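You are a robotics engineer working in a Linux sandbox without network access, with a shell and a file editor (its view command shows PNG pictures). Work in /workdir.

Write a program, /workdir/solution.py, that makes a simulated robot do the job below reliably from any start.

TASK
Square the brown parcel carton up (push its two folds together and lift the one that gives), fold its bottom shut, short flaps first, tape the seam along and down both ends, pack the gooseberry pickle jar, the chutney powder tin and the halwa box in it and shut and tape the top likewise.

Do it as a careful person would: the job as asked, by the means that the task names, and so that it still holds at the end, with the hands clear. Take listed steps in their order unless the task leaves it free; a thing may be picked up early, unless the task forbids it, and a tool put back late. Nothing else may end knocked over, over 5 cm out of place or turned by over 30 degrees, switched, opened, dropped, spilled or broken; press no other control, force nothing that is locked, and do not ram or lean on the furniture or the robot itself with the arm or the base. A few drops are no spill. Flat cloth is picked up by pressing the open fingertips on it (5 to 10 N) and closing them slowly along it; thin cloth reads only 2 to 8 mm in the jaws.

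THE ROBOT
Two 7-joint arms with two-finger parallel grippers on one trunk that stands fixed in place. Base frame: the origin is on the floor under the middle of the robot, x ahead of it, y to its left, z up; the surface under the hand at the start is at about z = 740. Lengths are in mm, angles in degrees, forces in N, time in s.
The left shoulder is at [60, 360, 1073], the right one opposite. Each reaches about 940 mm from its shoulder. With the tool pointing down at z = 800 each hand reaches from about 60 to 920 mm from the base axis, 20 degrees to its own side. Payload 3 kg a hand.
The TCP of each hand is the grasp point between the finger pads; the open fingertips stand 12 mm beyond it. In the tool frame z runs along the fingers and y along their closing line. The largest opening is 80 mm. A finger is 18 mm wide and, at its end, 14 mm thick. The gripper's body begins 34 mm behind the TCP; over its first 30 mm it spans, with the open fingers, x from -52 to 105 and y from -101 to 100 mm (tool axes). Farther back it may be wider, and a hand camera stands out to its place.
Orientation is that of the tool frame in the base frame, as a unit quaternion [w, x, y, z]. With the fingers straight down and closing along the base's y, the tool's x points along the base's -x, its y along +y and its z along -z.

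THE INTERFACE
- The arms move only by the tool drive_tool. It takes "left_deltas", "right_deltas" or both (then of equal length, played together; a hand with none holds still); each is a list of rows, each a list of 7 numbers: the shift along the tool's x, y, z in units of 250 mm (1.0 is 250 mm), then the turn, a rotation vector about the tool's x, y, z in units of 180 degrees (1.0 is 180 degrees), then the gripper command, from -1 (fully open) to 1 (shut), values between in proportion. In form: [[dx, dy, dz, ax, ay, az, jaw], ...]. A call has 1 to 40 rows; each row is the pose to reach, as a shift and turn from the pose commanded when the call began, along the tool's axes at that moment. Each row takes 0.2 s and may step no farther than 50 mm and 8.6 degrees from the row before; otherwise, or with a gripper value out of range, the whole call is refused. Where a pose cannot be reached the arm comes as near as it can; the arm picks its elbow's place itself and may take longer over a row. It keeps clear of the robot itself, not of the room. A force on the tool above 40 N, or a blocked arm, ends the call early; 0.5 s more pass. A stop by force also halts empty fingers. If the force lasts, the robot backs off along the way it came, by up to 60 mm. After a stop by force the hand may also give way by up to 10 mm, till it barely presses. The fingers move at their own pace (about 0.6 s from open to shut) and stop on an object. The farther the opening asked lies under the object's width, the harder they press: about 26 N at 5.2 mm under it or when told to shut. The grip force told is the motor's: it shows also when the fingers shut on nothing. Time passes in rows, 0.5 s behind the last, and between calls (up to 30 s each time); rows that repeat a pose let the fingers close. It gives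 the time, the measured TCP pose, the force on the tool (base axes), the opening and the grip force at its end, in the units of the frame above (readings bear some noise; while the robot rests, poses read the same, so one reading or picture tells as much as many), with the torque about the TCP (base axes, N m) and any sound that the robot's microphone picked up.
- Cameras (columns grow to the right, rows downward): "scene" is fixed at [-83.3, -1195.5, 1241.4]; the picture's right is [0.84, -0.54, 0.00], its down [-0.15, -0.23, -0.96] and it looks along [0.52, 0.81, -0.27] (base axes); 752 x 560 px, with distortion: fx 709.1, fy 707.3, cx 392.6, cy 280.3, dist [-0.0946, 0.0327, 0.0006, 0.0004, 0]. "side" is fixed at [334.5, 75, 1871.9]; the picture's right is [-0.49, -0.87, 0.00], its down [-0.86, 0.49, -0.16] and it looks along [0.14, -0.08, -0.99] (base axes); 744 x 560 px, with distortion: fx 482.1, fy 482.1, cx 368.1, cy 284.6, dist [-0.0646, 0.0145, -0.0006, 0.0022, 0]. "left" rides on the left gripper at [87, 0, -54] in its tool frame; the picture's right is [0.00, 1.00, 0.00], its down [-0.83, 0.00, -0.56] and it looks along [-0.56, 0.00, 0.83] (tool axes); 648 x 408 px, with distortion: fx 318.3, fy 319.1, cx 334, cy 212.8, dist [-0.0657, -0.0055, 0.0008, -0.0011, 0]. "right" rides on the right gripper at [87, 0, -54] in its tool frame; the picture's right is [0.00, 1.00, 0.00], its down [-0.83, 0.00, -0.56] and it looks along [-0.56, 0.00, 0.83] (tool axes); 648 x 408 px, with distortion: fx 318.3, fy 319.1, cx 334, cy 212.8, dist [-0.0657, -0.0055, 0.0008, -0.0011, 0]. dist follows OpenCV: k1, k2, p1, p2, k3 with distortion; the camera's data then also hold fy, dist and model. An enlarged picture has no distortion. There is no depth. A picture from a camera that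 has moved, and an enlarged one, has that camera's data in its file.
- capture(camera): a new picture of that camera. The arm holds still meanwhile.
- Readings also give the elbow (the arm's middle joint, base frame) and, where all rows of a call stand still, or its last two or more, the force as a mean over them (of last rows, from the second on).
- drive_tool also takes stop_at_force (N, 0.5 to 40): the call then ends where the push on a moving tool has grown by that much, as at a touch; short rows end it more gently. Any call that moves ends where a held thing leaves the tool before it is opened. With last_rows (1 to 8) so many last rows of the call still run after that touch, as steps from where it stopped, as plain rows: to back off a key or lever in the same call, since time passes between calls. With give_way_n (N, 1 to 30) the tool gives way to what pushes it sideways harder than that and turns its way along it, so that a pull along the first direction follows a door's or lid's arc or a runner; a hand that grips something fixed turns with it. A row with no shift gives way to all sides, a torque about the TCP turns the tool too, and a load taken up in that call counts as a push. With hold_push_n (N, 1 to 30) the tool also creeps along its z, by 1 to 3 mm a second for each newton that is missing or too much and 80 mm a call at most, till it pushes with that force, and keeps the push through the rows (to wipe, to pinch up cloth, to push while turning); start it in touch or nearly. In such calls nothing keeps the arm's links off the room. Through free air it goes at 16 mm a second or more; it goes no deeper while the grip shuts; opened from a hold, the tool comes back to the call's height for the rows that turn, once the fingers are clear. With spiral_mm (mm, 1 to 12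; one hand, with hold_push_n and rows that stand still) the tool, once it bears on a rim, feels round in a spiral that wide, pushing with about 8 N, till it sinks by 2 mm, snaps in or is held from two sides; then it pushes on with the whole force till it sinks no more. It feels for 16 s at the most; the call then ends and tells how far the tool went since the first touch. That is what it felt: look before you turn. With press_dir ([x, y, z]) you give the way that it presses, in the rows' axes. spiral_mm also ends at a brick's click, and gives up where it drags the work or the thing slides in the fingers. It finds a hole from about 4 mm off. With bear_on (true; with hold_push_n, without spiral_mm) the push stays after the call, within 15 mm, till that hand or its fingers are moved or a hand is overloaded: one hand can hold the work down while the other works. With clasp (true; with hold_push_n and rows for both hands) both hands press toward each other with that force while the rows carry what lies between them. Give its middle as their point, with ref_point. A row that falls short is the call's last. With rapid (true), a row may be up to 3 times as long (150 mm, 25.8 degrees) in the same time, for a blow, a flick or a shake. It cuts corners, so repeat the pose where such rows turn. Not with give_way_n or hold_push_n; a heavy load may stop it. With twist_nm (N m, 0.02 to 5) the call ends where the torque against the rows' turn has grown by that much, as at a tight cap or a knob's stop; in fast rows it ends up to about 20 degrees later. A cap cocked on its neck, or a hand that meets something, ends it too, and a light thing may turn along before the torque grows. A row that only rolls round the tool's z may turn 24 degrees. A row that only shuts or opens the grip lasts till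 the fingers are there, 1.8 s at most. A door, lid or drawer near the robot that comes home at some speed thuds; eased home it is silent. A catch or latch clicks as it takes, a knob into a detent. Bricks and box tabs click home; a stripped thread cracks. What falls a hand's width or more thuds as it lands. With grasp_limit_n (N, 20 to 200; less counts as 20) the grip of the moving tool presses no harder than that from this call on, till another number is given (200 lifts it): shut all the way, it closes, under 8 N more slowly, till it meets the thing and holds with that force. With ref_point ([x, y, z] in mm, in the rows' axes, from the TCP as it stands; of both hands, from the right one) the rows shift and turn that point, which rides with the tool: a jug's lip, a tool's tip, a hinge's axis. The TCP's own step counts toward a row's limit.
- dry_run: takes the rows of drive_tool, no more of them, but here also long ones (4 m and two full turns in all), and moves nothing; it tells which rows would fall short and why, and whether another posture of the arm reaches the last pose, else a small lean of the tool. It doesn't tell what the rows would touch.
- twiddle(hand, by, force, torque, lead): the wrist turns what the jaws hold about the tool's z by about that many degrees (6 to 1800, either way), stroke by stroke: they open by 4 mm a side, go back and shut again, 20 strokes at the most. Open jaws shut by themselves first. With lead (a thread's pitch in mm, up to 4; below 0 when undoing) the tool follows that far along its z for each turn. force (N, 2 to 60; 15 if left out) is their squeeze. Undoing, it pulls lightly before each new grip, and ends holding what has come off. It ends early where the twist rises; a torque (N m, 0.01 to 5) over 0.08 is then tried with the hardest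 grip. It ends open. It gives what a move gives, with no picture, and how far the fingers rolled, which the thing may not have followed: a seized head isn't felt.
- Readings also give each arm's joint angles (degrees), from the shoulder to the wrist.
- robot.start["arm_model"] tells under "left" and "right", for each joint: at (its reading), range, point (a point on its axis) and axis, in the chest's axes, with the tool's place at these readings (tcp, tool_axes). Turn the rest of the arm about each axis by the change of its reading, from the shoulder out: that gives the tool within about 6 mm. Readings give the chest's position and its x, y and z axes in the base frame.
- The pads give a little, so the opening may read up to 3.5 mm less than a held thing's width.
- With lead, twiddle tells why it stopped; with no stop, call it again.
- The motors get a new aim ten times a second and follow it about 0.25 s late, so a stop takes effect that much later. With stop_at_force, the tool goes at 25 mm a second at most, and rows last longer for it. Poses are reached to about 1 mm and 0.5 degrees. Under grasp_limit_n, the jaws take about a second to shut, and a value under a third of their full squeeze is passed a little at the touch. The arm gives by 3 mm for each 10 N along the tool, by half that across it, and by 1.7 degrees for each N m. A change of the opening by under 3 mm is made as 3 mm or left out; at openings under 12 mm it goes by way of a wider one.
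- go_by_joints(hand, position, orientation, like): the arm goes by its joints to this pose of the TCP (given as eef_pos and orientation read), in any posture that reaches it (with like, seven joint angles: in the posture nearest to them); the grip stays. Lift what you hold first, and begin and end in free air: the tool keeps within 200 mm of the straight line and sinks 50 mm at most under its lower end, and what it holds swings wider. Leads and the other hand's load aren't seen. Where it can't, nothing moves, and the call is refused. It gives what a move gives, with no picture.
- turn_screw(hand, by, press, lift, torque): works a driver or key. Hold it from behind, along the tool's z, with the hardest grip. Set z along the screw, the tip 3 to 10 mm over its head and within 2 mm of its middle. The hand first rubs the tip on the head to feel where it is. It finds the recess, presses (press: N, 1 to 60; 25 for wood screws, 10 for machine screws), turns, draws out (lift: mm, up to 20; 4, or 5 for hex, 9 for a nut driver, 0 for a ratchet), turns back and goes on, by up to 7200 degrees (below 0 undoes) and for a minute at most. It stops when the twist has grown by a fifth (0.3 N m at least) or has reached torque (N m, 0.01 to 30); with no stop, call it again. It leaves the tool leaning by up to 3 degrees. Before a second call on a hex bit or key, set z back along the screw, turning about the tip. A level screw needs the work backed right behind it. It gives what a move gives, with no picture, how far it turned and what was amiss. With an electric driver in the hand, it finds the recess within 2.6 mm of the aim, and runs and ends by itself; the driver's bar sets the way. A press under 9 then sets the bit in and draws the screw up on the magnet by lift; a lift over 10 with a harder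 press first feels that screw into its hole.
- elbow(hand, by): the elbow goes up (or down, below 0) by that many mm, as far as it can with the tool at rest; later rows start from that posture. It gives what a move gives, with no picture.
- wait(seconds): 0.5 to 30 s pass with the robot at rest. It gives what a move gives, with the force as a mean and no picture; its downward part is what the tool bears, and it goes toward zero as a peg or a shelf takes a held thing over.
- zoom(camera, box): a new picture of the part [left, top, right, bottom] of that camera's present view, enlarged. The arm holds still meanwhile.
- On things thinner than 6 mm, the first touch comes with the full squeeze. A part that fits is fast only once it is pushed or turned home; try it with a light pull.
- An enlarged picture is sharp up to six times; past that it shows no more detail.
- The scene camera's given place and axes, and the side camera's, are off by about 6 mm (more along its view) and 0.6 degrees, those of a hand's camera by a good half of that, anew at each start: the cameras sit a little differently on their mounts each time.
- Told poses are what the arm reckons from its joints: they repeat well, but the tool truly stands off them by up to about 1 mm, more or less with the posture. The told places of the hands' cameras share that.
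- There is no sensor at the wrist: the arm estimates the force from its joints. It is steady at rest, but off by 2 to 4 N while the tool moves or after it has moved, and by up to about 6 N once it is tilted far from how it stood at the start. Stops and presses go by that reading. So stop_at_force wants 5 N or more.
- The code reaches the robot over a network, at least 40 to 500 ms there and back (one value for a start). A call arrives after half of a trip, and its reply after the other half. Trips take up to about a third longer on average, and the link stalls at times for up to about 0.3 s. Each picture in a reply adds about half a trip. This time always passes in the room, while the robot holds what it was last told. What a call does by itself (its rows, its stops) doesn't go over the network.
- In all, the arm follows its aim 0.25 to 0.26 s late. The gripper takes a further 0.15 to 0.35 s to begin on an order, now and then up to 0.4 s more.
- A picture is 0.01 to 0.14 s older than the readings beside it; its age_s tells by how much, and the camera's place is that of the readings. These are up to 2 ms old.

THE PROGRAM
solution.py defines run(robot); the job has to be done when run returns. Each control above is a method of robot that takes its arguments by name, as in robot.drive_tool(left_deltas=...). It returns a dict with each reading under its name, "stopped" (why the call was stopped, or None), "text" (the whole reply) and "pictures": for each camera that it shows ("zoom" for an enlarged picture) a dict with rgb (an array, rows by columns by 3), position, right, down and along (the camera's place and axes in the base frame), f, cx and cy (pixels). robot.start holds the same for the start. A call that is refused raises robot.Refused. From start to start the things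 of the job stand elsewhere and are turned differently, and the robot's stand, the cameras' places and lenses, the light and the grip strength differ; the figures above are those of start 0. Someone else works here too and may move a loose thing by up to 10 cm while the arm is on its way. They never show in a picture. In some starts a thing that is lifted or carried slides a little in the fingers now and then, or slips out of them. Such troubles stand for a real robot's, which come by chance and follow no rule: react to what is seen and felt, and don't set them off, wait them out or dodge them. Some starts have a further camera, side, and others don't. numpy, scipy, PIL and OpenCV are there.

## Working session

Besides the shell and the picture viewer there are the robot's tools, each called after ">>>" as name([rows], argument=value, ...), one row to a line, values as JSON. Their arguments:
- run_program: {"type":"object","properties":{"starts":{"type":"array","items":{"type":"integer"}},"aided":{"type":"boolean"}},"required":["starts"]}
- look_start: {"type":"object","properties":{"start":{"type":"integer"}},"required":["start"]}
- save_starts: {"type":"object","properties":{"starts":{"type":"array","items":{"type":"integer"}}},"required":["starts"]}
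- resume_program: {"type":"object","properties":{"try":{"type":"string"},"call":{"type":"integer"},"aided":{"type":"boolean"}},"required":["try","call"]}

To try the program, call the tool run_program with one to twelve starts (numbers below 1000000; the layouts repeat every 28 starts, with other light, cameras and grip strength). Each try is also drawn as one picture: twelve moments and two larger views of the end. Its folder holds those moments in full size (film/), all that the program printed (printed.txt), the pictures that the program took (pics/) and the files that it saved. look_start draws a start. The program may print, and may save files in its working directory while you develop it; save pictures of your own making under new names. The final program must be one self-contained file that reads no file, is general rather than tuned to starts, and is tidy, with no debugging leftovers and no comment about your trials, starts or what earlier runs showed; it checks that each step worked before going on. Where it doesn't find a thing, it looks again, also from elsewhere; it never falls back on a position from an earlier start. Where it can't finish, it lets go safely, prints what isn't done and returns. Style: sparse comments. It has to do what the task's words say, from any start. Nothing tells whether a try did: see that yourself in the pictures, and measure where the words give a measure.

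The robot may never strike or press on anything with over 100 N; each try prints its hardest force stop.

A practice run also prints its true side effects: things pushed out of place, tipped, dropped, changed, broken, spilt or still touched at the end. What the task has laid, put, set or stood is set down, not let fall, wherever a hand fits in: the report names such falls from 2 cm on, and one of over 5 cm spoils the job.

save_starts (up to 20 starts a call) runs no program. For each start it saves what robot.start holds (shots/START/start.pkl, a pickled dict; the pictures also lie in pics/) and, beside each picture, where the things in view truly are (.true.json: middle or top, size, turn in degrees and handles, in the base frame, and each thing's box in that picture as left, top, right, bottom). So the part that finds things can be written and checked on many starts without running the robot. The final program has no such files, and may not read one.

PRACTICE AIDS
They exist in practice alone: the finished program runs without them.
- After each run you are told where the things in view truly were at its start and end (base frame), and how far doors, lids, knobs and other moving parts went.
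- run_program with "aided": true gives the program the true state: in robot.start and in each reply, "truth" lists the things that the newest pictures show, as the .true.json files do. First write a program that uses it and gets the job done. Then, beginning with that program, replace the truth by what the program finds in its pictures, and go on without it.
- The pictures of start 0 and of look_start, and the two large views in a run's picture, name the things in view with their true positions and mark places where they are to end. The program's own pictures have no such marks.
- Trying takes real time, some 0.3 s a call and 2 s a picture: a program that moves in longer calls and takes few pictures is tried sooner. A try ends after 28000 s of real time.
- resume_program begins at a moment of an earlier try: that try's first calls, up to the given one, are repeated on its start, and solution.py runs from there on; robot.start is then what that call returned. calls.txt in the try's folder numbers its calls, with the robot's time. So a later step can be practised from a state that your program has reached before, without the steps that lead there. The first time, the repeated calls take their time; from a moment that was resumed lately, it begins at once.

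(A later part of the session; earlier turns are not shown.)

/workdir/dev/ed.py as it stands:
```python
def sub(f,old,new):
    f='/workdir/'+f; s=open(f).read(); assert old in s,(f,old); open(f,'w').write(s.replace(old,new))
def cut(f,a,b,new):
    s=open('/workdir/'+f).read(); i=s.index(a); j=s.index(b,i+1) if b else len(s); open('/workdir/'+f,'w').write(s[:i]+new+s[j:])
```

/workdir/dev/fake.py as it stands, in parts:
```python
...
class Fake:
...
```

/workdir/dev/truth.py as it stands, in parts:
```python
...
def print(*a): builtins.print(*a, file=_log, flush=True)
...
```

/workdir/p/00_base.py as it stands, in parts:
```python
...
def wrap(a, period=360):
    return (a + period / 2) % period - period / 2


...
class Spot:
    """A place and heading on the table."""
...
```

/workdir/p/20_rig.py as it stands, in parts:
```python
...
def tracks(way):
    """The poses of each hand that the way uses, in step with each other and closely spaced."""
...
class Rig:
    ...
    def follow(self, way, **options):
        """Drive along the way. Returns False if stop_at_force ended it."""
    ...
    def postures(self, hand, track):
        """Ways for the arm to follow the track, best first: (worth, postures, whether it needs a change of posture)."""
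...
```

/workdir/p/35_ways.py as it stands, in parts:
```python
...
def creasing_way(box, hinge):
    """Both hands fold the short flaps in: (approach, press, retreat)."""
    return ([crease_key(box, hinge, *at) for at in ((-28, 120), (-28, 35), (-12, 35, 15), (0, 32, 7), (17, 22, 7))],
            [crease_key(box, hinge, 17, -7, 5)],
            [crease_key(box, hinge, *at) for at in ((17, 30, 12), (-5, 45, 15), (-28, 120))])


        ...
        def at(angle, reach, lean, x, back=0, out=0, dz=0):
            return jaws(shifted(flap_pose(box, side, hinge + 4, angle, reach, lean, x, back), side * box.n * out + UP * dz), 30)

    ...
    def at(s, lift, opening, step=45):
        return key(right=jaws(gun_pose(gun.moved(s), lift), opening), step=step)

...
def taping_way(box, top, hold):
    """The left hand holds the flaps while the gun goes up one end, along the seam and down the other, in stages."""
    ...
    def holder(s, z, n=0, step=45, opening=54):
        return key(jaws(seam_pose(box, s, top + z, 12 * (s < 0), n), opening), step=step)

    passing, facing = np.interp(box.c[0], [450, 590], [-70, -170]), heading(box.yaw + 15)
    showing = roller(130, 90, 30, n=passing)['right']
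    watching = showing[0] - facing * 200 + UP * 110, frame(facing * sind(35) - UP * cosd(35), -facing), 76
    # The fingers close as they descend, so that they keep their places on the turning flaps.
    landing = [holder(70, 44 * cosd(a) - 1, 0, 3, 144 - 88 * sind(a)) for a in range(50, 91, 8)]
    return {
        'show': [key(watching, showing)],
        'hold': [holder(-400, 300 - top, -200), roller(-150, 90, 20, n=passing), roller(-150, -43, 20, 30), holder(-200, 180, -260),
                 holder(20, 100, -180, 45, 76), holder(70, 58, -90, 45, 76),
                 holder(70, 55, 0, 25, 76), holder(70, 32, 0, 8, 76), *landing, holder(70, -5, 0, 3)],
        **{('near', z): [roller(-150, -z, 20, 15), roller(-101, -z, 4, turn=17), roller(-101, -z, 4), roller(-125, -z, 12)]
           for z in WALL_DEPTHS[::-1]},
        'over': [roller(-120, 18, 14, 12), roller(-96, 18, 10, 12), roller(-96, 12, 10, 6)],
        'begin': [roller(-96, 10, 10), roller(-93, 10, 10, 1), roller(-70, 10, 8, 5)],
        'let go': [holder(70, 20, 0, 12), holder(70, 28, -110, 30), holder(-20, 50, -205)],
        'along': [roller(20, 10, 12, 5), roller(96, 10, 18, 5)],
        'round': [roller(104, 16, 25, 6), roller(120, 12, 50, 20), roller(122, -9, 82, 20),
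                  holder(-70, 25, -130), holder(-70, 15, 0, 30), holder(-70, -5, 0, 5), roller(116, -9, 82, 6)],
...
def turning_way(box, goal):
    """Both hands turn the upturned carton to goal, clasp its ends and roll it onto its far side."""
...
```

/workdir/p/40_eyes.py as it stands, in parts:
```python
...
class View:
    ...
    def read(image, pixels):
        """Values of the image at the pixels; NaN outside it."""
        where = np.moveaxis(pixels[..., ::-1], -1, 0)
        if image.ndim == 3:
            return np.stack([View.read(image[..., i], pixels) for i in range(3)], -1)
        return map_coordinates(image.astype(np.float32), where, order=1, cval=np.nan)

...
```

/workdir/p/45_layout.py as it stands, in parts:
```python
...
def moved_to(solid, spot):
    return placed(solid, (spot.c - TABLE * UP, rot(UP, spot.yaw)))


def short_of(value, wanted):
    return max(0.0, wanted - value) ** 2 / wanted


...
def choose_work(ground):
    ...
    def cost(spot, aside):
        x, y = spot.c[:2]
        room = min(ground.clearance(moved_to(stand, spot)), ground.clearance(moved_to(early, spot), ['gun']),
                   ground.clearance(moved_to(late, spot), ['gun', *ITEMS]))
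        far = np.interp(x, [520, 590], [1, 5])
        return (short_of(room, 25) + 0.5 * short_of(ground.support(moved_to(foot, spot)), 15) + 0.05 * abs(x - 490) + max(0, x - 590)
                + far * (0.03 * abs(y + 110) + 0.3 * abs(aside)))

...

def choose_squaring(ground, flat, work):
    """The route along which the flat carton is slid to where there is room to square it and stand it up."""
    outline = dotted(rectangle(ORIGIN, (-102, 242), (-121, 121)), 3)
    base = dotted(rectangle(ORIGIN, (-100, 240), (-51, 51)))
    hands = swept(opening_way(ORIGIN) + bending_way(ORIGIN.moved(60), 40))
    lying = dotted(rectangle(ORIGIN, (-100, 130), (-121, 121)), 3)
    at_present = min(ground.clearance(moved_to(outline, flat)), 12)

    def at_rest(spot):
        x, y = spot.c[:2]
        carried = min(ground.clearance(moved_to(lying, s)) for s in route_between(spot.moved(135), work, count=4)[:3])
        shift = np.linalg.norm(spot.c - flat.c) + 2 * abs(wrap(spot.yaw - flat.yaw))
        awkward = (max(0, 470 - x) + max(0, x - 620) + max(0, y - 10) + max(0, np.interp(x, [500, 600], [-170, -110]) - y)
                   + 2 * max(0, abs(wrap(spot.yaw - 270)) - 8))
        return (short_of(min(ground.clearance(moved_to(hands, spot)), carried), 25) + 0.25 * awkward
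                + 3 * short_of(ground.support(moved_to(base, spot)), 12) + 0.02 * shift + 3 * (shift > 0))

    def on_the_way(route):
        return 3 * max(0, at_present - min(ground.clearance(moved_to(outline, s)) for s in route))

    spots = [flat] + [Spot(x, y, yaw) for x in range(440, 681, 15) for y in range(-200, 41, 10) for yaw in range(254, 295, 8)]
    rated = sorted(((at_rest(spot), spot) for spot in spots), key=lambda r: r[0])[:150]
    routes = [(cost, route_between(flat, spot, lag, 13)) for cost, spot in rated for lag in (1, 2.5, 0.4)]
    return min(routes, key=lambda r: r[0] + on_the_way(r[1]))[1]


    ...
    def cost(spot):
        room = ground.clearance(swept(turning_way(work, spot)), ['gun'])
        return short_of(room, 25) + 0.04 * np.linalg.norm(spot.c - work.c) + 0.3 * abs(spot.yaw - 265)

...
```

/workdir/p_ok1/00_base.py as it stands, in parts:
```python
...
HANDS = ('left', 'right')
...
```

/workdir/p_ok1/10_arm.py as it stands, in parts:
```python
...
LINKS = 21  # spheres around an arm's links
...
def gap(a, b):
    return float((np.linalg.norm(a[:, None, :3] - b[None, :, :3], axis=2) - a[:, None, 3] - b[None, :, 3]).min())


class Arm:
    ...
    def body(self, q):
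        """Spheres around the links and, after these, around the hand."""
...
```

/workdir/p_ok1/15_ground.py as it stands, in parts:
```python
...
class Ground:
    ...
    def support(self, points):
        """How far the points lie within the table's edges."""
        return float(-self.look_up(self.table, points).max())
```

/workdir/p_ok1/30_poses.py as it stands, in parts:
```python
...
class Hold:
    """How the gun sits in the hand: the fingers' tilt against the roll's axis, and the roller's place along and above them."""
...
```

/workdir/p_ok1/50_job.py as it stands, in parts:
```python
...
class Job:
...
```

```bash
cd /workdir; python3 - <<'E'
exec(open('dev/ed.py').read())
f='p/35_ways.py'
sub(f,"holder(70, 58, -90, 45, 76),\n                 holder(70, 55, 0, 25, 76), holder(70, 32, 0, 8, 76)","holder(40, 58, -90, 45, 76),\n                 holder(40, 52, 0, 25, 76), holder(70, 34, 0, 10, 76)")
E
cat > dev/s13.py <<'E'
exec(open('/workdir/dev/fake.py').read().split("if __name__")[0])
r=Fake(21); job=Job(r); rig=job.rig; r.job=job
def best(way,hands=HANDS,apart=False):
    T=tracks(way); C={}
    for h in hands:
        A=rig.arms[h]; C[h]=[(min(A.follow(qs[0],T[h])[1],30),qs) for w,qs,ch in rig.postures(h,T[h])[:4]]
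    o=[max([c[0] for c in C[h]],default=-99) for h in hands]
    if apart:
        B={h:[[rig.arms[h].body(q) for q in qs] for m,qs in C[h] if m>0] for h in hands}
        o.append(max([min(min(gap(p[:LINKS],q),gap(p,q[:LINKS])) for p,q in zip(a,b)) for a in B['left'] for b in B['right']],default=-99))
    return '/'.join(f'{x:3.0f}' for x in o)
def one(a):
    box=Spot(*a)
    return f"{a} crease {best(sum(creasing_way(box,168),[]))} {best(sum(creasing_way(box,99),[]))} tape {best(sum(taping_way(box,174,Hold()).values(),[]),apart=True)} turn {best(turning_way(box,Spot(*box.at(20)[:2],265)))}"
if __name__=='__main__':
    with Pool(2) as p:
        for o in p.imap(one,eval(sys.argv[1])): builtins.print(o,flush=True)
E
export OMP_NUM_THREADS=1; time python3 dev/s13.py "[(x,y,w) for x,ws in ((460,(238,246)),(500,(232,240)),(550,(228,236)),(590,(226,233))) for y in (-50,-100,-150) for w in ws]"
```

```text
(460, -50, 238) crease  30/ 15  30/ 11 tape  19/ 29/ 47 turn  27/ 13
(460, -50, 246) crease  30/  7  30/ 19 tape  18/ 30/ 24 turn  27/  7
(460, -100, 238) crease  30/  9  30/ 12 tape  25/ 30/ 33 turn  30/-65
(460, -100, 246) crease  30/  5  30/ 11 tape  21/ 30/ 13 turn  30/  5
(460, -150, 238) crease  30/  1  30/ 13 tape  28/ 30/ 21 turn  30/ -4
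(460, -150, 246) crease  30/  5  30/  5 tape  24/ 30/  3 turn  30/  6
(500, -50, 232) crease  30/ 16  30/ 15 tape  25/ 29/ 52 turn  30/ 18
(500, -50, 240) crease  30/ 12  30/ 17 tape  24/ 30/ 29 turn  30/ 10
(500, -100, 232) crease  30/ 17  30/ 13 tape  30/ 30/ 41 turn  30/ 12
(500, -100, 240) crease  30/  9  30/ 20 tape  29/ 30/ 18 turn  30/  8
(500, -150, 232) crease  30/  7  30/ 15 tape  30/ 30/ 26 turn  30/  3
(500, -150, 240) crease  30/  8  30/  8 tape  30/ 30/  5 turn  30/  8
(550, -50, 228) crease  30/ 22  30/ 18 tape  30/ 30/ 48 turn  30/ 22
(550, -50, 236) crease  30/ 19  30/ 21 tape  30/ 19/ 34 turn  30/ 17
(550, -100, 228) crease  30/ 20  30/ 18 tape  28/ 30/ 38 turn  30/ 17
(550, -100, 236) crease  30/ 16  30/ 17 tape  30/ 28/ 14 turn  30/ 15
(550, -150, 228) crease  30/ 11  30/ 18 tape  30/ 30/ 28 turn  29/  9
(550, -150, 236) crease  30/ 14  30/ 15 tape  30/ 30/  3 turn  29/ 14
(590, -50, 226) crease  30/ 26  30/ 19 tape  30/-11/-99 turn  29/ 22
(590, -50, 233) crease  30/ 25  30/ 27 tape  23/-78/-99 turn  29/ 22
(590, -100, 226) crease  24/ 22  28/ 23 tape  30/ 18/ 41 turn  24/ 18
(590, -100, 233) crease  30/ 22  30/ 23 tape  30/ -8/-99 turn  28/ 20
(590, -150, 226) crease   3/ 17  16/ 20 tape  29/ 24/ 17 turn   7/ 15
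(590, -150, 233) crease  30/ 20  30/ 21 tape  30/ 10/ -0 turn  26/ 19
real	0m56.662s
user	1m50.908s
sys	0m0.080s
```

```bash
cd /workdir; export OMP_NUM_THREADS=1; python3 dev/s13.py "[(x,y,w) for x,ws in ((600,(225,229)),(610,(225,229))) for y in (-115,-135) for w in ws]"; python3 - <<'E'
exec(open('dev/ed.py').read())
f='p/45_layout.py'
cut(f,"        far = np.interp(x, [520","def choose_squaring",'''        far = np.interp(x, [540, 590], [1, 4])
        return (short_of(room, 25) + 0.3 * short_of(ground.support(moved_to(foot, spot)), 15) + 0.06 * abs(x - 515)
                + far * (0.04 * abs(y - np.interp(x, [550, 600], [-70, -120])) + 0.3 * abs(aside)))

    # The farther off the carton stands, the more it has to be turned for the right hand to reach behind it.
    places = [(Spot(x, y, np.interp(x, [460, 500, 550, 600], [238, 232, 228, 226]) + aside), aside)
              for x in range(460, 601, 10) for y in range(-170, -39, 10) for aside in (-4, 0, 4, 8)]
    return min(places, key=lambda place: cost(*place))[0]


''')
sub(f,"abs(wrap(spot.yaw - 270)) - 8))","abs(wrap(spot.yaw - 266)) - 5))")
E
time python3 dev/fake.py -l2
```

```text
(600, -115, 225) crease -99/ 22  12/ 24 tape  30/ 13/ 32 turn -99/ 18
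(600, -115, 229) crease  25/ 22  29/ 23 tape  30/-19/-99 turn  25/ 19
(600, -135, 225) crease -99/ 20 -99/ 22 tape  30/ 17/ 31 turn -99/ 17
(600, -135, 229) crease  20/ 21  25/ 22 tape  30/  2/  2 turn  21/ 19
(610, -115, 225) crease -99/ 23 -99/ 25 tape  30/-20/-99 turn -99/ 20
(610, -115, 229) crease  17/ 23  23/ 25 tape  29/-64/-99 turn  18/ 21
(610, -135, 225) crease -99/ 22 -99/ 24 tape  30/ -3/-99 turn -99/ 19
(610, -135, 229) crease   8/ 22  18/ 24 tape  30/-56/-99 turn  10/ 21
0: flat(438.7,-8.5,277.0) -> (455.0,10.0,254.0) work(460.0,-40.0,238.0) edge 288
1: flat(391.9,-189.4,267.0) -> (455.0,-160.0,262.0) work(460.0,-170.0,242.0) edge 250
2: flat(589.4,-202.4,293.0) -> (515.0,-160.0,270.0) work(510.0,-130.0,231.2) edge 392
3: flat(571.2,-184.4,329.0) -> (530.0,-120.0,270.0) work(520.0,-100.0,230.4) edge 356
4: flat(632.0,-99.8,287.0) -> (605.0,-50.0,262.0) work(500.0,-120.0,240.0) edge 388
5: flat(623.9,-68.4,267.0) -> (470.0,-40.0,262.0) work(510.0,-70.0,235.2) edge 388
6: flat(477.8,-137.7,264.0) -> (515.0,-160.0,262.0) work(470.0,-170.0,236.5) edge 292
7: flat(638.0,-56.2,271.0) -> (620.0,-70.0,270.0) work(520.0,-70.0,230.4) edge 400
8: flat(590.0,-10.0,270.0) -> (590.0,-10.0,270.0) work(530.0,-60.0,229.6) edge 408
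9: flat(548.3,-78.2,280.0) -> (545.0,-80.0,270.0) work(520.0,-90.0,230.4) edge 392
10: flat(584.7,-77.5,322.0) -> (590.0,-80.0,270.0) work(520.0,-80.0,230.4) edge 396
11: flat(547.2,-85.4,281.0) -> (545.0,-50.0,270.0) work(520.0,-90.0,238.4) edge 396
12: flat(528.2,-242.8,238.0) -> (455.0,-180.0,262.0) work(460.0,-170.0,238.0) edge 305
13: flat(657.1,-116.6,297.0) -> (620.0,-80.0,262.0) work(570.0,-100.0,227.2) edge 444
14: flat(540.0,-210.0,270.0) -> (500.0,-170.0,270.0) work(520.0,-160.0,230.4) edge 360
15: flat(590.0,-60.0,270.0) -> (605.0,-60.0,270.0) work(520.0,-120.0,238.4) edge 396
16: flat(525.3,-205.2,280.0) -> (515.0,-140.0,270.0) work(510.0,-100.0,231.2) edge 340
17: flat(558.0,-127.4,272.0) -> (558.0,-127.4,272.0) work(530.0,-140.0,229.6) edge 404
18: flat(540.0,-110.0,270.0) -> (540.0,-110.0,270.0) work(510.0,-70.0,231.2) edge 356
19: flat(697.2,-31.6,259.0) -> (620.0,-20.0,262.0) work(600.0,-120.0,234.0) edge 508
20: flat(648.4,-151.2,299.0) -> (620.0,-100.0,270.0) work(570.0,-90.0,227.2) edge 448
21: flat(490.0,-10.0,270.0) -> (490.0,-10.0,270.0) work(460.0,-70.0,246.0) edge 312
22: flat(503.8,-124.9,283.0) -> (455.0,-130.0,254.0) work(470.0,-130.0,236.5) edge 344
23: flat(540.0,-160.0,270.0) -> (470.0,-170.0,270.0) work(470.0,-160.0,244.5) edge 356
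24: flat(687.8,-136.1,257.0) -> (530.0,-150.0,262.0) work(560.0,-170.0,235.6) edge 448
25: flat(637.9,-185.6,273.0) -> (590.0,-110.0,270.0) work(560.0,-90.0,231.6) edge 440
26: flat(690.0,-160.0,270.0) -> (530.0,-170.0,270.0) work(600.0,-80.0,226.0) edge 484
27: flat(491.0,2.6,272.0) -> (470.0,-20.0,270.0) work(500.0,-70.0,232.0) edge 356
real	3m28.127s
user	6m49.345s
sys	0m0.206s
```

```bash
cd /workdir && ls && wc -l p/*.py && cat p/45_layout.py
```

```text
cl.py
dev
exp1.py
exp2.py
exp3.py
fl.py
fp.py
gun.py
kin.py
kt.py
kt10.py
kt2.py
kt3.py
kt4.py
kt5.py
kt6.py
kt7.py
kt8.py
kt9.py
last.sh
lay.py
lib0.py
lib1.py
log.txt
mont.py
off.py
p
p_ok1
pics
pk.py
runs
shots
solution.py
sq.py
start0
t1.py
view
  108 p/00_base.py
   93 p/10_arm.py
   65 p/15_ground.py
  267 p/20_rig.py
   94 p/30_poses.py
  211 p/35_ways.py
   86 p/38_models.py
  320 p/40_eyes.py
   94 p/45_layout.py
  304 p/50_job.py
 1642 total


# ---------------------------------------------------------------- choice of places

ORIGIN = Spot(0, 0, 0)


def swept(way, gun=False):
    """Spheres around the hands at all waypoints."""
    solids = {'left': HAND, 'right': np.vstack([HAND, GUN]) if gun else HAND}
    return np.vstack([placed(solids[h], k[h]) for k in way for h in HANDS if k[h]])


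def moved_to(solid, spot):
    return placed(solid, (spot.c - TABLE * UP, rot(UP, spot.yaw)))


def short_of(value, wanted):
    return max(0.0, wanted - value) ** 2 / wanted


def route_between(a, b, lag=1.0, count=7):
    """Places from a to b; with a lag over 1 the turning comes late."""
    return [Spot(*(a.c + (b.c - a.c) * t)[:2], a.yaw + wrap(b.yaw - a.yaw) * t ** lag) for t in np.linspace(0, 1, count)]


def choose_work(ground):
    """Where the standing carton is folded, taped and packed."""
    foot = dotted(rectangle(ORIGIN, (-104, 104), (-74, 74)))
    stand = dotted(rectangle(ORIGIN, (-130, 130), (-80, 80)))
    early = np.vstack([swept(spreading_way(ORIGIN)), swept(turning_way(ORIGIN, ORIGIN.moved(40))),
                       swept(sum(taping_way(ORIGIN, 174, Hold()).values(), []), gun=True)])
    late = np.vstack([swept(sum(creasing_way(ORIGIN, 99), [])), swept(folding_way(ORIGIN, 99, True)),
                      swept(sum(taping_way(ORIGIN, 106, Hold()).values(), []), gun=True)])

    def cost(spot, aside):
        x, y = spot.c[:2]
        room = min(ground.clearance(moved_to(stand, spot)), ground.clearance(moved_to(early, spot), ['gun']),
                   ground.clearance(moved_to(late, spot), ['gun', *ITEMS]))
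        far = np.interp(x, [540, 590], [1, 4])
        return (short_of(room, 25) + 0.3 * short_of(ground.support(moved_to(foot, spot)), 15) + 0.06 * abs(x - 515)
                + far * (0.04 * abs(y - np.interp(x, [550, 600], [-70, -120])) + 0.3 * abs(aside)))

    # The farther off the carton stands, the more it has to be turned for the right hand to reach behind it.
    places = [(Spot(x, y, np.interp(x, [460, 500, 550, 600], [238, 232, 228, 226]) + aside), aside)
              for x in range(460, 601, 10) for y in range(-170, -39, 10) for aside in (-4, 0, 4, 8)]
    return min(places, key=lambda place: cost(*place))[0]


def choose_squaring(ground, flat, work):
    """The route along which the flat carton is slid to where there is room to square it and stand it up."""
    outline = dotted(rectangle(ORIGIN, (-102, 242), (-121, 121)), 3)
    base = dotted(rectangle(ORIGIN, (-100, 240), (-51, 51)))
    hands = swept(opening_way(ORIGIN) + bending_way(ORIGIN.moved(60), 40))
    lying = dotted(rectangle(ORIGIN, (-100, 130), (-121, 121)), 3)
    at_present = min(ground.clearance(moved_to(outline, flat)), 12)

    def at_rest(spot):
        x, y = spot.c[:2]
        carried = min(ground.clearance(moved_to(lying, s)) for s in route_between(spot.moved(135), work, count=4)[:3])
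        shift = np.linalg.norm(spot.c - flat.c) + 2 * abs(wrap(spot.yaw - flat.yaw))
        awkward = (max(0, 470 - x) + max(0, x - 620) + max(0, y - 10) + max(0, np.interp(x, [500, 600], [-170, -110]) - y)
                   + 2 * max(0, abs(wrap(spot.yaw - 266)) - 5))
        return (short_of(min(ground.clearance(moved_to(hands, spot)), carried), 25) + 0.25 * awkward
                + 3 * short_of(ground.support(moved_to(base, spot)), 12) + 0.02 * shift + 3 * (shift > 0))

    def on_the_way(route):
        return 3 * max(0, at_present - min(ground.clearance(moved_to(outline, s)) for s in route))

    spots = [flat] + [Spot(x, y, yaw) for x in range(440, 681, 15) for y in range(-200, 41, 10) for yaw in range(254, 295, 8)]
    rated = sorted(((at_rest(spot), spot) for spot in spots), key=lambda r: r[0])[:150]
    routes = [(cost, route_between(flat, spot, lag, 13)) for cost, spot in rated for lag in (1, 2.5, 0.4)]
    return min(routes, key=lambda r: r[0] + on_the_way(r[1]))[1]


def choose_turning(ground, work):
    """Where the carton is turned over."""
    def cost(spot):
        room = ground.clearance(swept(turning_way(work, spot)), ['gun'])
        return short_of(room, 25) + 0.04 * np.linalg.norm(spot.c - work.c) + 0.3 * abs(spot.yaw - 265)

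    return min((Spot(*work.at(s)[:2], yaw) for s in range(-40, 91, 10) for yaw in (257, 265, 273)), key=cost)


def choose_parking(ground, home, busy):
    """A place for the gun, as near its own as can be, that is clear of the solid busy."""
    def cost(spot):
        trial = Ground()
        trial.mark('gun', 58, gun_outlines(spot))
        outline = dotted(rectangle(spot, (-100, 154), (-63, 63)))
        return (short_of(trial.clearance(busy), 25) + 3 * short_of(min(ground.support(outline), ground.clearance(outline, ['gun'])), 15)
                + 0.03 * np.linalg.norm(spot.c - home.c))

    return min((Spot(*home.c[:2] + V(dx, dy), home.yaw) for dx in range(-60, 61, 30) for dy in range(0, -241, -20)), key=cost)
```

```bash
cd /workdir && cat p/50_job.py
```

```text
# ---------------------------------------------------------------- the job

# Where each item goes in the carton (s, n), the heading of the hand's camera from e, and the hand's lean.
PLACES = {HALWA: (0, 0, -119, 0), JAR: (63, -10, 180, 20), TIN: (-63, 10, 0, 20)}
TRIES = 5


class Job:
    def __init__(self, robot):
        self.ground = Ground()
        self.rig = Rig(robot, self.ground)
        self.eyes = Eyes(self.rig, self.ground)
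        self.carton = self.expected = self.work = self.turning = self.gun = self.gun_home = None
        self.items, self.views, self.loose, self.hold = {}, [], set(), Hold()

    def steps(self):
        """Each step's name, its action, and the test of what is seen afterwards."""
        def shutting(end):
            return [(f'fold the short {end} flaps', self.fold_short, lambda: self.carton.short > 35 and self.carton.angle > 78),
                    (f'fold the long {end} flaps', self.fold_long, lambda: self.carton.long > 28),
                    (f'tape the {end}', self.tape, self.is_taped)]

        return [('find the things', self.find_things, lambda: self.work is not None),
                ('push the carton open', self.push_open, lambda: self.carton.angle > 20),
                ('square the carton', self.square, lambda: self.carton.angle > 52),
                ('stand the carton on its top', self.stand_up, lambda: self.carton.standing),
                *shutting('bottom'),
                ('turn the carton over', self.turn_over, lambda: self.carton.shut),
                ('stand the carton on its bottom', self.stand_up, lambda: self.carton.standing),
                ('spread the top flaps', self.spread, lambda: self.carton.long < -35),
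                *((f'pack the {name}', functools.partial(self.pack, name), functools.partial(self.is_packed, name)) for name in ITEMS),
                *shutting('top')]

    def perform(self, action, test):
        for _ in range(TRIES):
            try:
                action()
            except Blocked as mishap:
                print('Interrupted:', mishap)
                self.rig.withdraw()
                self.free_hands()
            self.look()
            if test():
                return
        raise Failed(f'it did not work in {TRIES} tries')

    def free_hands(self):
        for _ in range(3):
            try:
                return self.put_gun(self.gun) if self.rig.load['right'] is not None else None
            except Blocked:
                self.rig.withdraw()

    def expect(self, **changes):
        self.expected = dataclasses.replace(self.carton, **changes)

    def look(self):
        """Find the carton, either as expected or as it was: from above, and failing that from elsewhere."""
        guesses = [carton for carton in (self.expected, self.carton) if carton]
        self.expected, self.views = None, []
        for viewpoint in (perch_key, near_key, lambda spot: survey_key(400)) if guesses else ():
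            try:
                self.rig.enter([viewpoint(guesses[0].middle())], guesses[0].middle())
            except Blocked:
                self.rig.withdraw()
            self.views += self.eyes.take()
            found = self.eyes.carton(self.views, guesses)
            if found:
                self.carton = found
                return
        raise Failed('the carton is not to be seen')

    def do(self, way):
        self.rig.enter(way, self.carton.middle())
        self.rig.follow(way[1:])

    def find_things(self):
        rig, eyes = self.rig, self.eyes
        for x in (330, 400, 270):
            rig.follow([survey_key(x)])
            views = eyes.take()
            guess = eyes.seek_carton(views, Carton(Spot(550, -120, 280)), 260, 88)
            for viewpoint in (near_key, perch_key):
                rig.follow([viewpoint(guess.middle())])
                views += eyes.take()
            carton, agreeing = eyes.fit_carton(views, guess, (0.3, 0.1, 0.1), calibrate=True)
            self.gun, self.items = eyes.gun(views, Spot(580, -480, 0), 240, range(-48, 73, 8), 0.3), eyes.items(views)
            if agreeing > 0.85 and self.gun and len(self.items) == len(ITEMS):
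                eyes.map_table(views, carton, self.gun, self.items)
                self.carton, self.work = carton, choose_work(self.ground)
                return
        raise Failed('the carton, the tape gun or an item is not to be seen')

    def push_open(self):
        for _ in range(3):
            route = choose_squaring(self.ground, self.carton.spot, self.work)
            if np.linalg.norm(route[-1].c - route[0].c) + abs(route[-1].yaw - route[0].yaw) == 0:
                break
            self.expect(spot=route[-1])
            self.do(dragging_way(route))
            self.look()
        self.expect(spot=self.carton.spot.moved(60), angle=40)
        self.do(opening_way(self.carton.spot))

    def square(self):
        self.expect(spot=self.carton.spot.moved(75), angle=62)
        self.do(bending_way(self.carton.spot, self.carton.angle))

    def stand_up(self):
        ways = {h: standing_way(self.carton.spot, self.carton.angle, self.work, self.carton.foot, h) for h in HANDS}
        hand = max(HANDS, key=lambda h: self.rig.ease(h, sum(ways[h], [])))
        self.expect(spot=self.work, standing=True, angle=max(72, self.carton.angle))
        self.do(sum(ways[hand], []))

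    def fold_short(self):
        approach, press, retreat = creasing_way(self.carton.spot, self.carton.hinge)
        self.rig.enter(approach + press + retreat, self.carton.spot)
        self.rig.follow(approach[1:])
        # The flaps jam until they have drawn the carton square, so they are worked in.
        for _ in range(8):
            self.rig.follow(press, stop_at_force=18)
            if all(self.rig.pose(h)[0][2] < press[0][h][0][2] + (12 if self.carton.shut else 6) for h in HANDS):
                self.expect(angle=90, short=55)
                break
            self.rig.follow(retreat[:1] + approach[-1:])
        self.rig.follow(retreat)

    def fold_long(self):
        self.loose = {(end, depth) for end in ('near', 'far') for depth in WALL_DEPTHS}
        self.expect(long=46)
        self.do(folding_way(self.carton.spot, self.carton.hinge, self.carton.long < -25))

    def find_gun(self):
        """Bring the right hand over the gun, wherever it lies now."""
        for _ in range(4):
            self.rig.enter([over_gun(self.gun)] + sum(gripping_way(self.gun), []), self.carton.spot)
            views = self.eyes.take(['right'])
            gun = self.eyes.gun(views, self.gun, 112, self.gun.yaw + np.arange(-56, 57, 8), 0.65)
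            if gun:
                near, self.gun = np.linalg.norm(gun.c - self.gun.c) < 30 and abs(wrap(gun.yaw - self.gun.yaw)) < 15, gun
                self.ground.mark('gun', 58, gun_outlines(gun))
                if near:
                    return
            else:
                for x in (330, 420):
                    self.rig.enter([survey_key(x)], Spot(x, -100, 0))
                    views += self.eyes.take()
                self.gun = self.eyes.gun(views, self.gun, 320, range(0, 360, 12), 0.25) or self.gun
        raise Failed('the tape gun is not to be seen')

    def take_gun(self):
        for _ in range(TRIES):
            self.find_gun()
            self.gun_home, self.hold = self.gun_home or self.gun, Hold()
            grip, lift = gripping_way(self.gun)
            try:
                self.rig.follow(grip)
                if 18 < self.rig.opening('right') < 26:
                    self.rig.follow(lift)
                    self.rig.load['right'] = GUN
                    return
            except Blocked as mishap:
                print('Interrupted:', mishap)
            self.rig.withdraw()
        raise Failed('the tape gun cannot be gripped')

    def put_gun(self, spot):
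        def at(lift, step=45):
            return key(right=gun_pose(spot, lift, self.hold), step=step)

        self.rig.enter([at(330), at(0)], self.carton.spot)
        self.rig.follow([at(25, 30)])
        self.rig.follow([at(0, 5)], stop_at_force=12)
        self.rig.load['right'], self.gun = None, spot
        self.ground.mark('gun', 58, gun_outlines(spot))
        self.rig.follow([key(right=jaws(self.rig.aim['right'], 56))] * 3 + [at(250)])

    def lay_tape(self):
        """One pass with the gun. A stretch of an end wall is taped once tape is heard to come off the roll there."""
        rig, box, top = self.rig, self.carton.spot, self.carton.hinge + 6

        def way(stage):
            return taping_way(box, top, self.hold)[stage]

        def roll(stage, normal, level, force):
            """Press the roller against the face with this normal, and correct the hold by where they meet."""
            ripped = rig.hears('rip', way(stage), hold_push_n=force, press_dir=(rig.aim['right'][1].T @ -normal).tolist())
            miss = (self.hold.place(rig.pose('right'))[0] - box.at(0, 0, top)) @ normal - level
            self.note(stage)  #dev
            if abs(miss) > 20:
                raise Blocked('the roller has missed the carton')
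            self.hold.along += miss
            return ripped

        rig.enter(sum(taping_way(box, top, self.hold).values(), []), box)
        self.hold = self.eyes.hold(self.eyes.take(['left'])[0], rig.pose('right')) or self.hold
        self.note('show')  #dev
        rig.follow(way('hold'))
        # The grip bears little steady push across the gun, so the tape is dabbed onto the near wall.
        for stage in (('near', depth) for depth in WALL_DEPTHS[::-1]):
            for _ in range(4):
                if stage in self.loose:
                    rig.follow(way(stage)[:1])
                    if rig.hears('rip', way(stage)[1:], rapid=True):
                        self.loose.remove(stage)
                    self.hold.along, self.hold.tilt = self.hold.along + 0.8, self.hold.tilt - 0.3
                    self.note(stage)  #dev
        rig.follow(way('over'))
        roll('begin', UP, 10, 9)
        rig.follow(way('let go'))
        roll('along', UP, 10, 9)
        rig.follow(way('round'))
        for stage in (('far', depth) for depth in WALL_DEPTHS):
            if any(roll(stage, box.e, 114, force) for force in (6, 7.5, 9) if stage in self.loose):
                self.loose.remove(stage)
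        if not rig.hears('snap', way('cut')):
            print('The tape was not heard to part.')
        rig.follow(way('clear'))

    def tape(self):
        self.take_gun()
        if not self.carton.shut:
            self.turning = choose_turning(self.ground, self.carton.spot)
            self.gun = choose_parking(self.ground, self.gun_home, swept(turning_way(self.carton.spot, self.turning)))
        else:
            self.gun = self.gun_home
        self.lay_tape()
        self.expect(long=90, short=90)
        self.put_gun(self.gun)

    def is_taped(self):
        return not self.loose and self.carton.long > 75 and self.eyes.seam_taped(self.views, self.carton)

    def turn_over(self):
        self.expect(spot=self.turning.moved(0, 35), standing=False, shut=True, short=0, long=0)
        self.do(turning_way(self.carton.spot, self.turning))

    def spread(self):
        self.expect(long=-58)
        self.do(spreading_way(self.carton.spot))

    def find_item(self, name):
        """Bring the left hand over the item, wherever it stands now."""
        for height in (150, 150, 330, 150):
            spot, views = self.items[name].spot, []
            for aside in (-45, 45):
                above = [key((spot.c + V(-height / 4, aside, 70 + height), DOWN, 80))]
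                self.rig.follow(above) if views else self.rig.enter(above, self.carton.spot)
                views += self.eyes.take(['left'])
            others = [item.spot for other, item in self.items.items() if other != name and KINDS[other].colour == KINDS[name].colour]
            item = self.eyes.item(views, name, spot, height, others)
            if item:
                self.items[name] = item
                self.ground.mark(name, item.top, [KINDS[name].outline(item.spot)])
                if height < 200 and np.linalg.norm(item.spot.c - spot.c) < 40:
                    return item
        raise Failed(f'the {name} is not to be seen')

    def place_of(self, name):
        s, n, facing, _ = PLACES[name]
        return Spot(*self.carton.spot.at(s, n)[:2], self.carton.spot.yaw + facing)

    def pack(self, name):
        item, goal, lean = self.find_item(name), self.place_of(name), PLACES[name][3]
        yaws = range(0, 360, 20) if lean else (item.spot.yaw, item.spot.yaw + 180)

        def ways(yaw):
            return packing_way(Spot(*item.spot.c[:2], yaw), item.top, KINDS[name].width, goal, lean)

        def worth(yaw):
            take, carry, lower, _ = ways(yaw)
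            margin = self.rig.arms['left'].follow(self.rig.joints('left'), [k['left'] for k in take + carry + lower])[1]
            return min(self.ground.clearance(swept(take), [name]), 8) * 3 + min(margin, 15) - 0.03 * abs(wrap(yaw - goal.yaw))

        take, carry, lower, leave = ways(max(yaws, key=worth))
        self.rig.enter(take + carry + lower + leave, self.carton.spot)
        self.rig.follow(take[1:], grasp_limit_n=20)
        if abs(self.rig.opening('left') - KINDS[name].width + 2) > 6:
            raise Blocked(f'the {name} is not in the fingers')
        self.rig.follow(carry)
        self.rig.follow(lower, stop_at_force=10)
        self.rig.follow([key(jaws(self.rig.aim['left'], KINDS[name].width + 9))] * 3 + leave, grasp_limit_n=200)

    def is_packed(self, name):
        if self.eyes.inside(self.views, name, self.place_of(name)):
            del self.items[name], self.ground.things[name]
        return name not in self.items


def run(robot):
    job = Job(robot)
    steps = job.steps()
    try:
        while steps:
            job.perform(*steps[0][1:])
            del steps[0]
    except Failed as failure:
        job.rig.withdraw()
        job.free_hands()
        print(f'Stopped: {failure}. Not done: ' + '; '.join(name for name, _, _ in steps))
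    else:
        print('The carton is packed and taped.')
```

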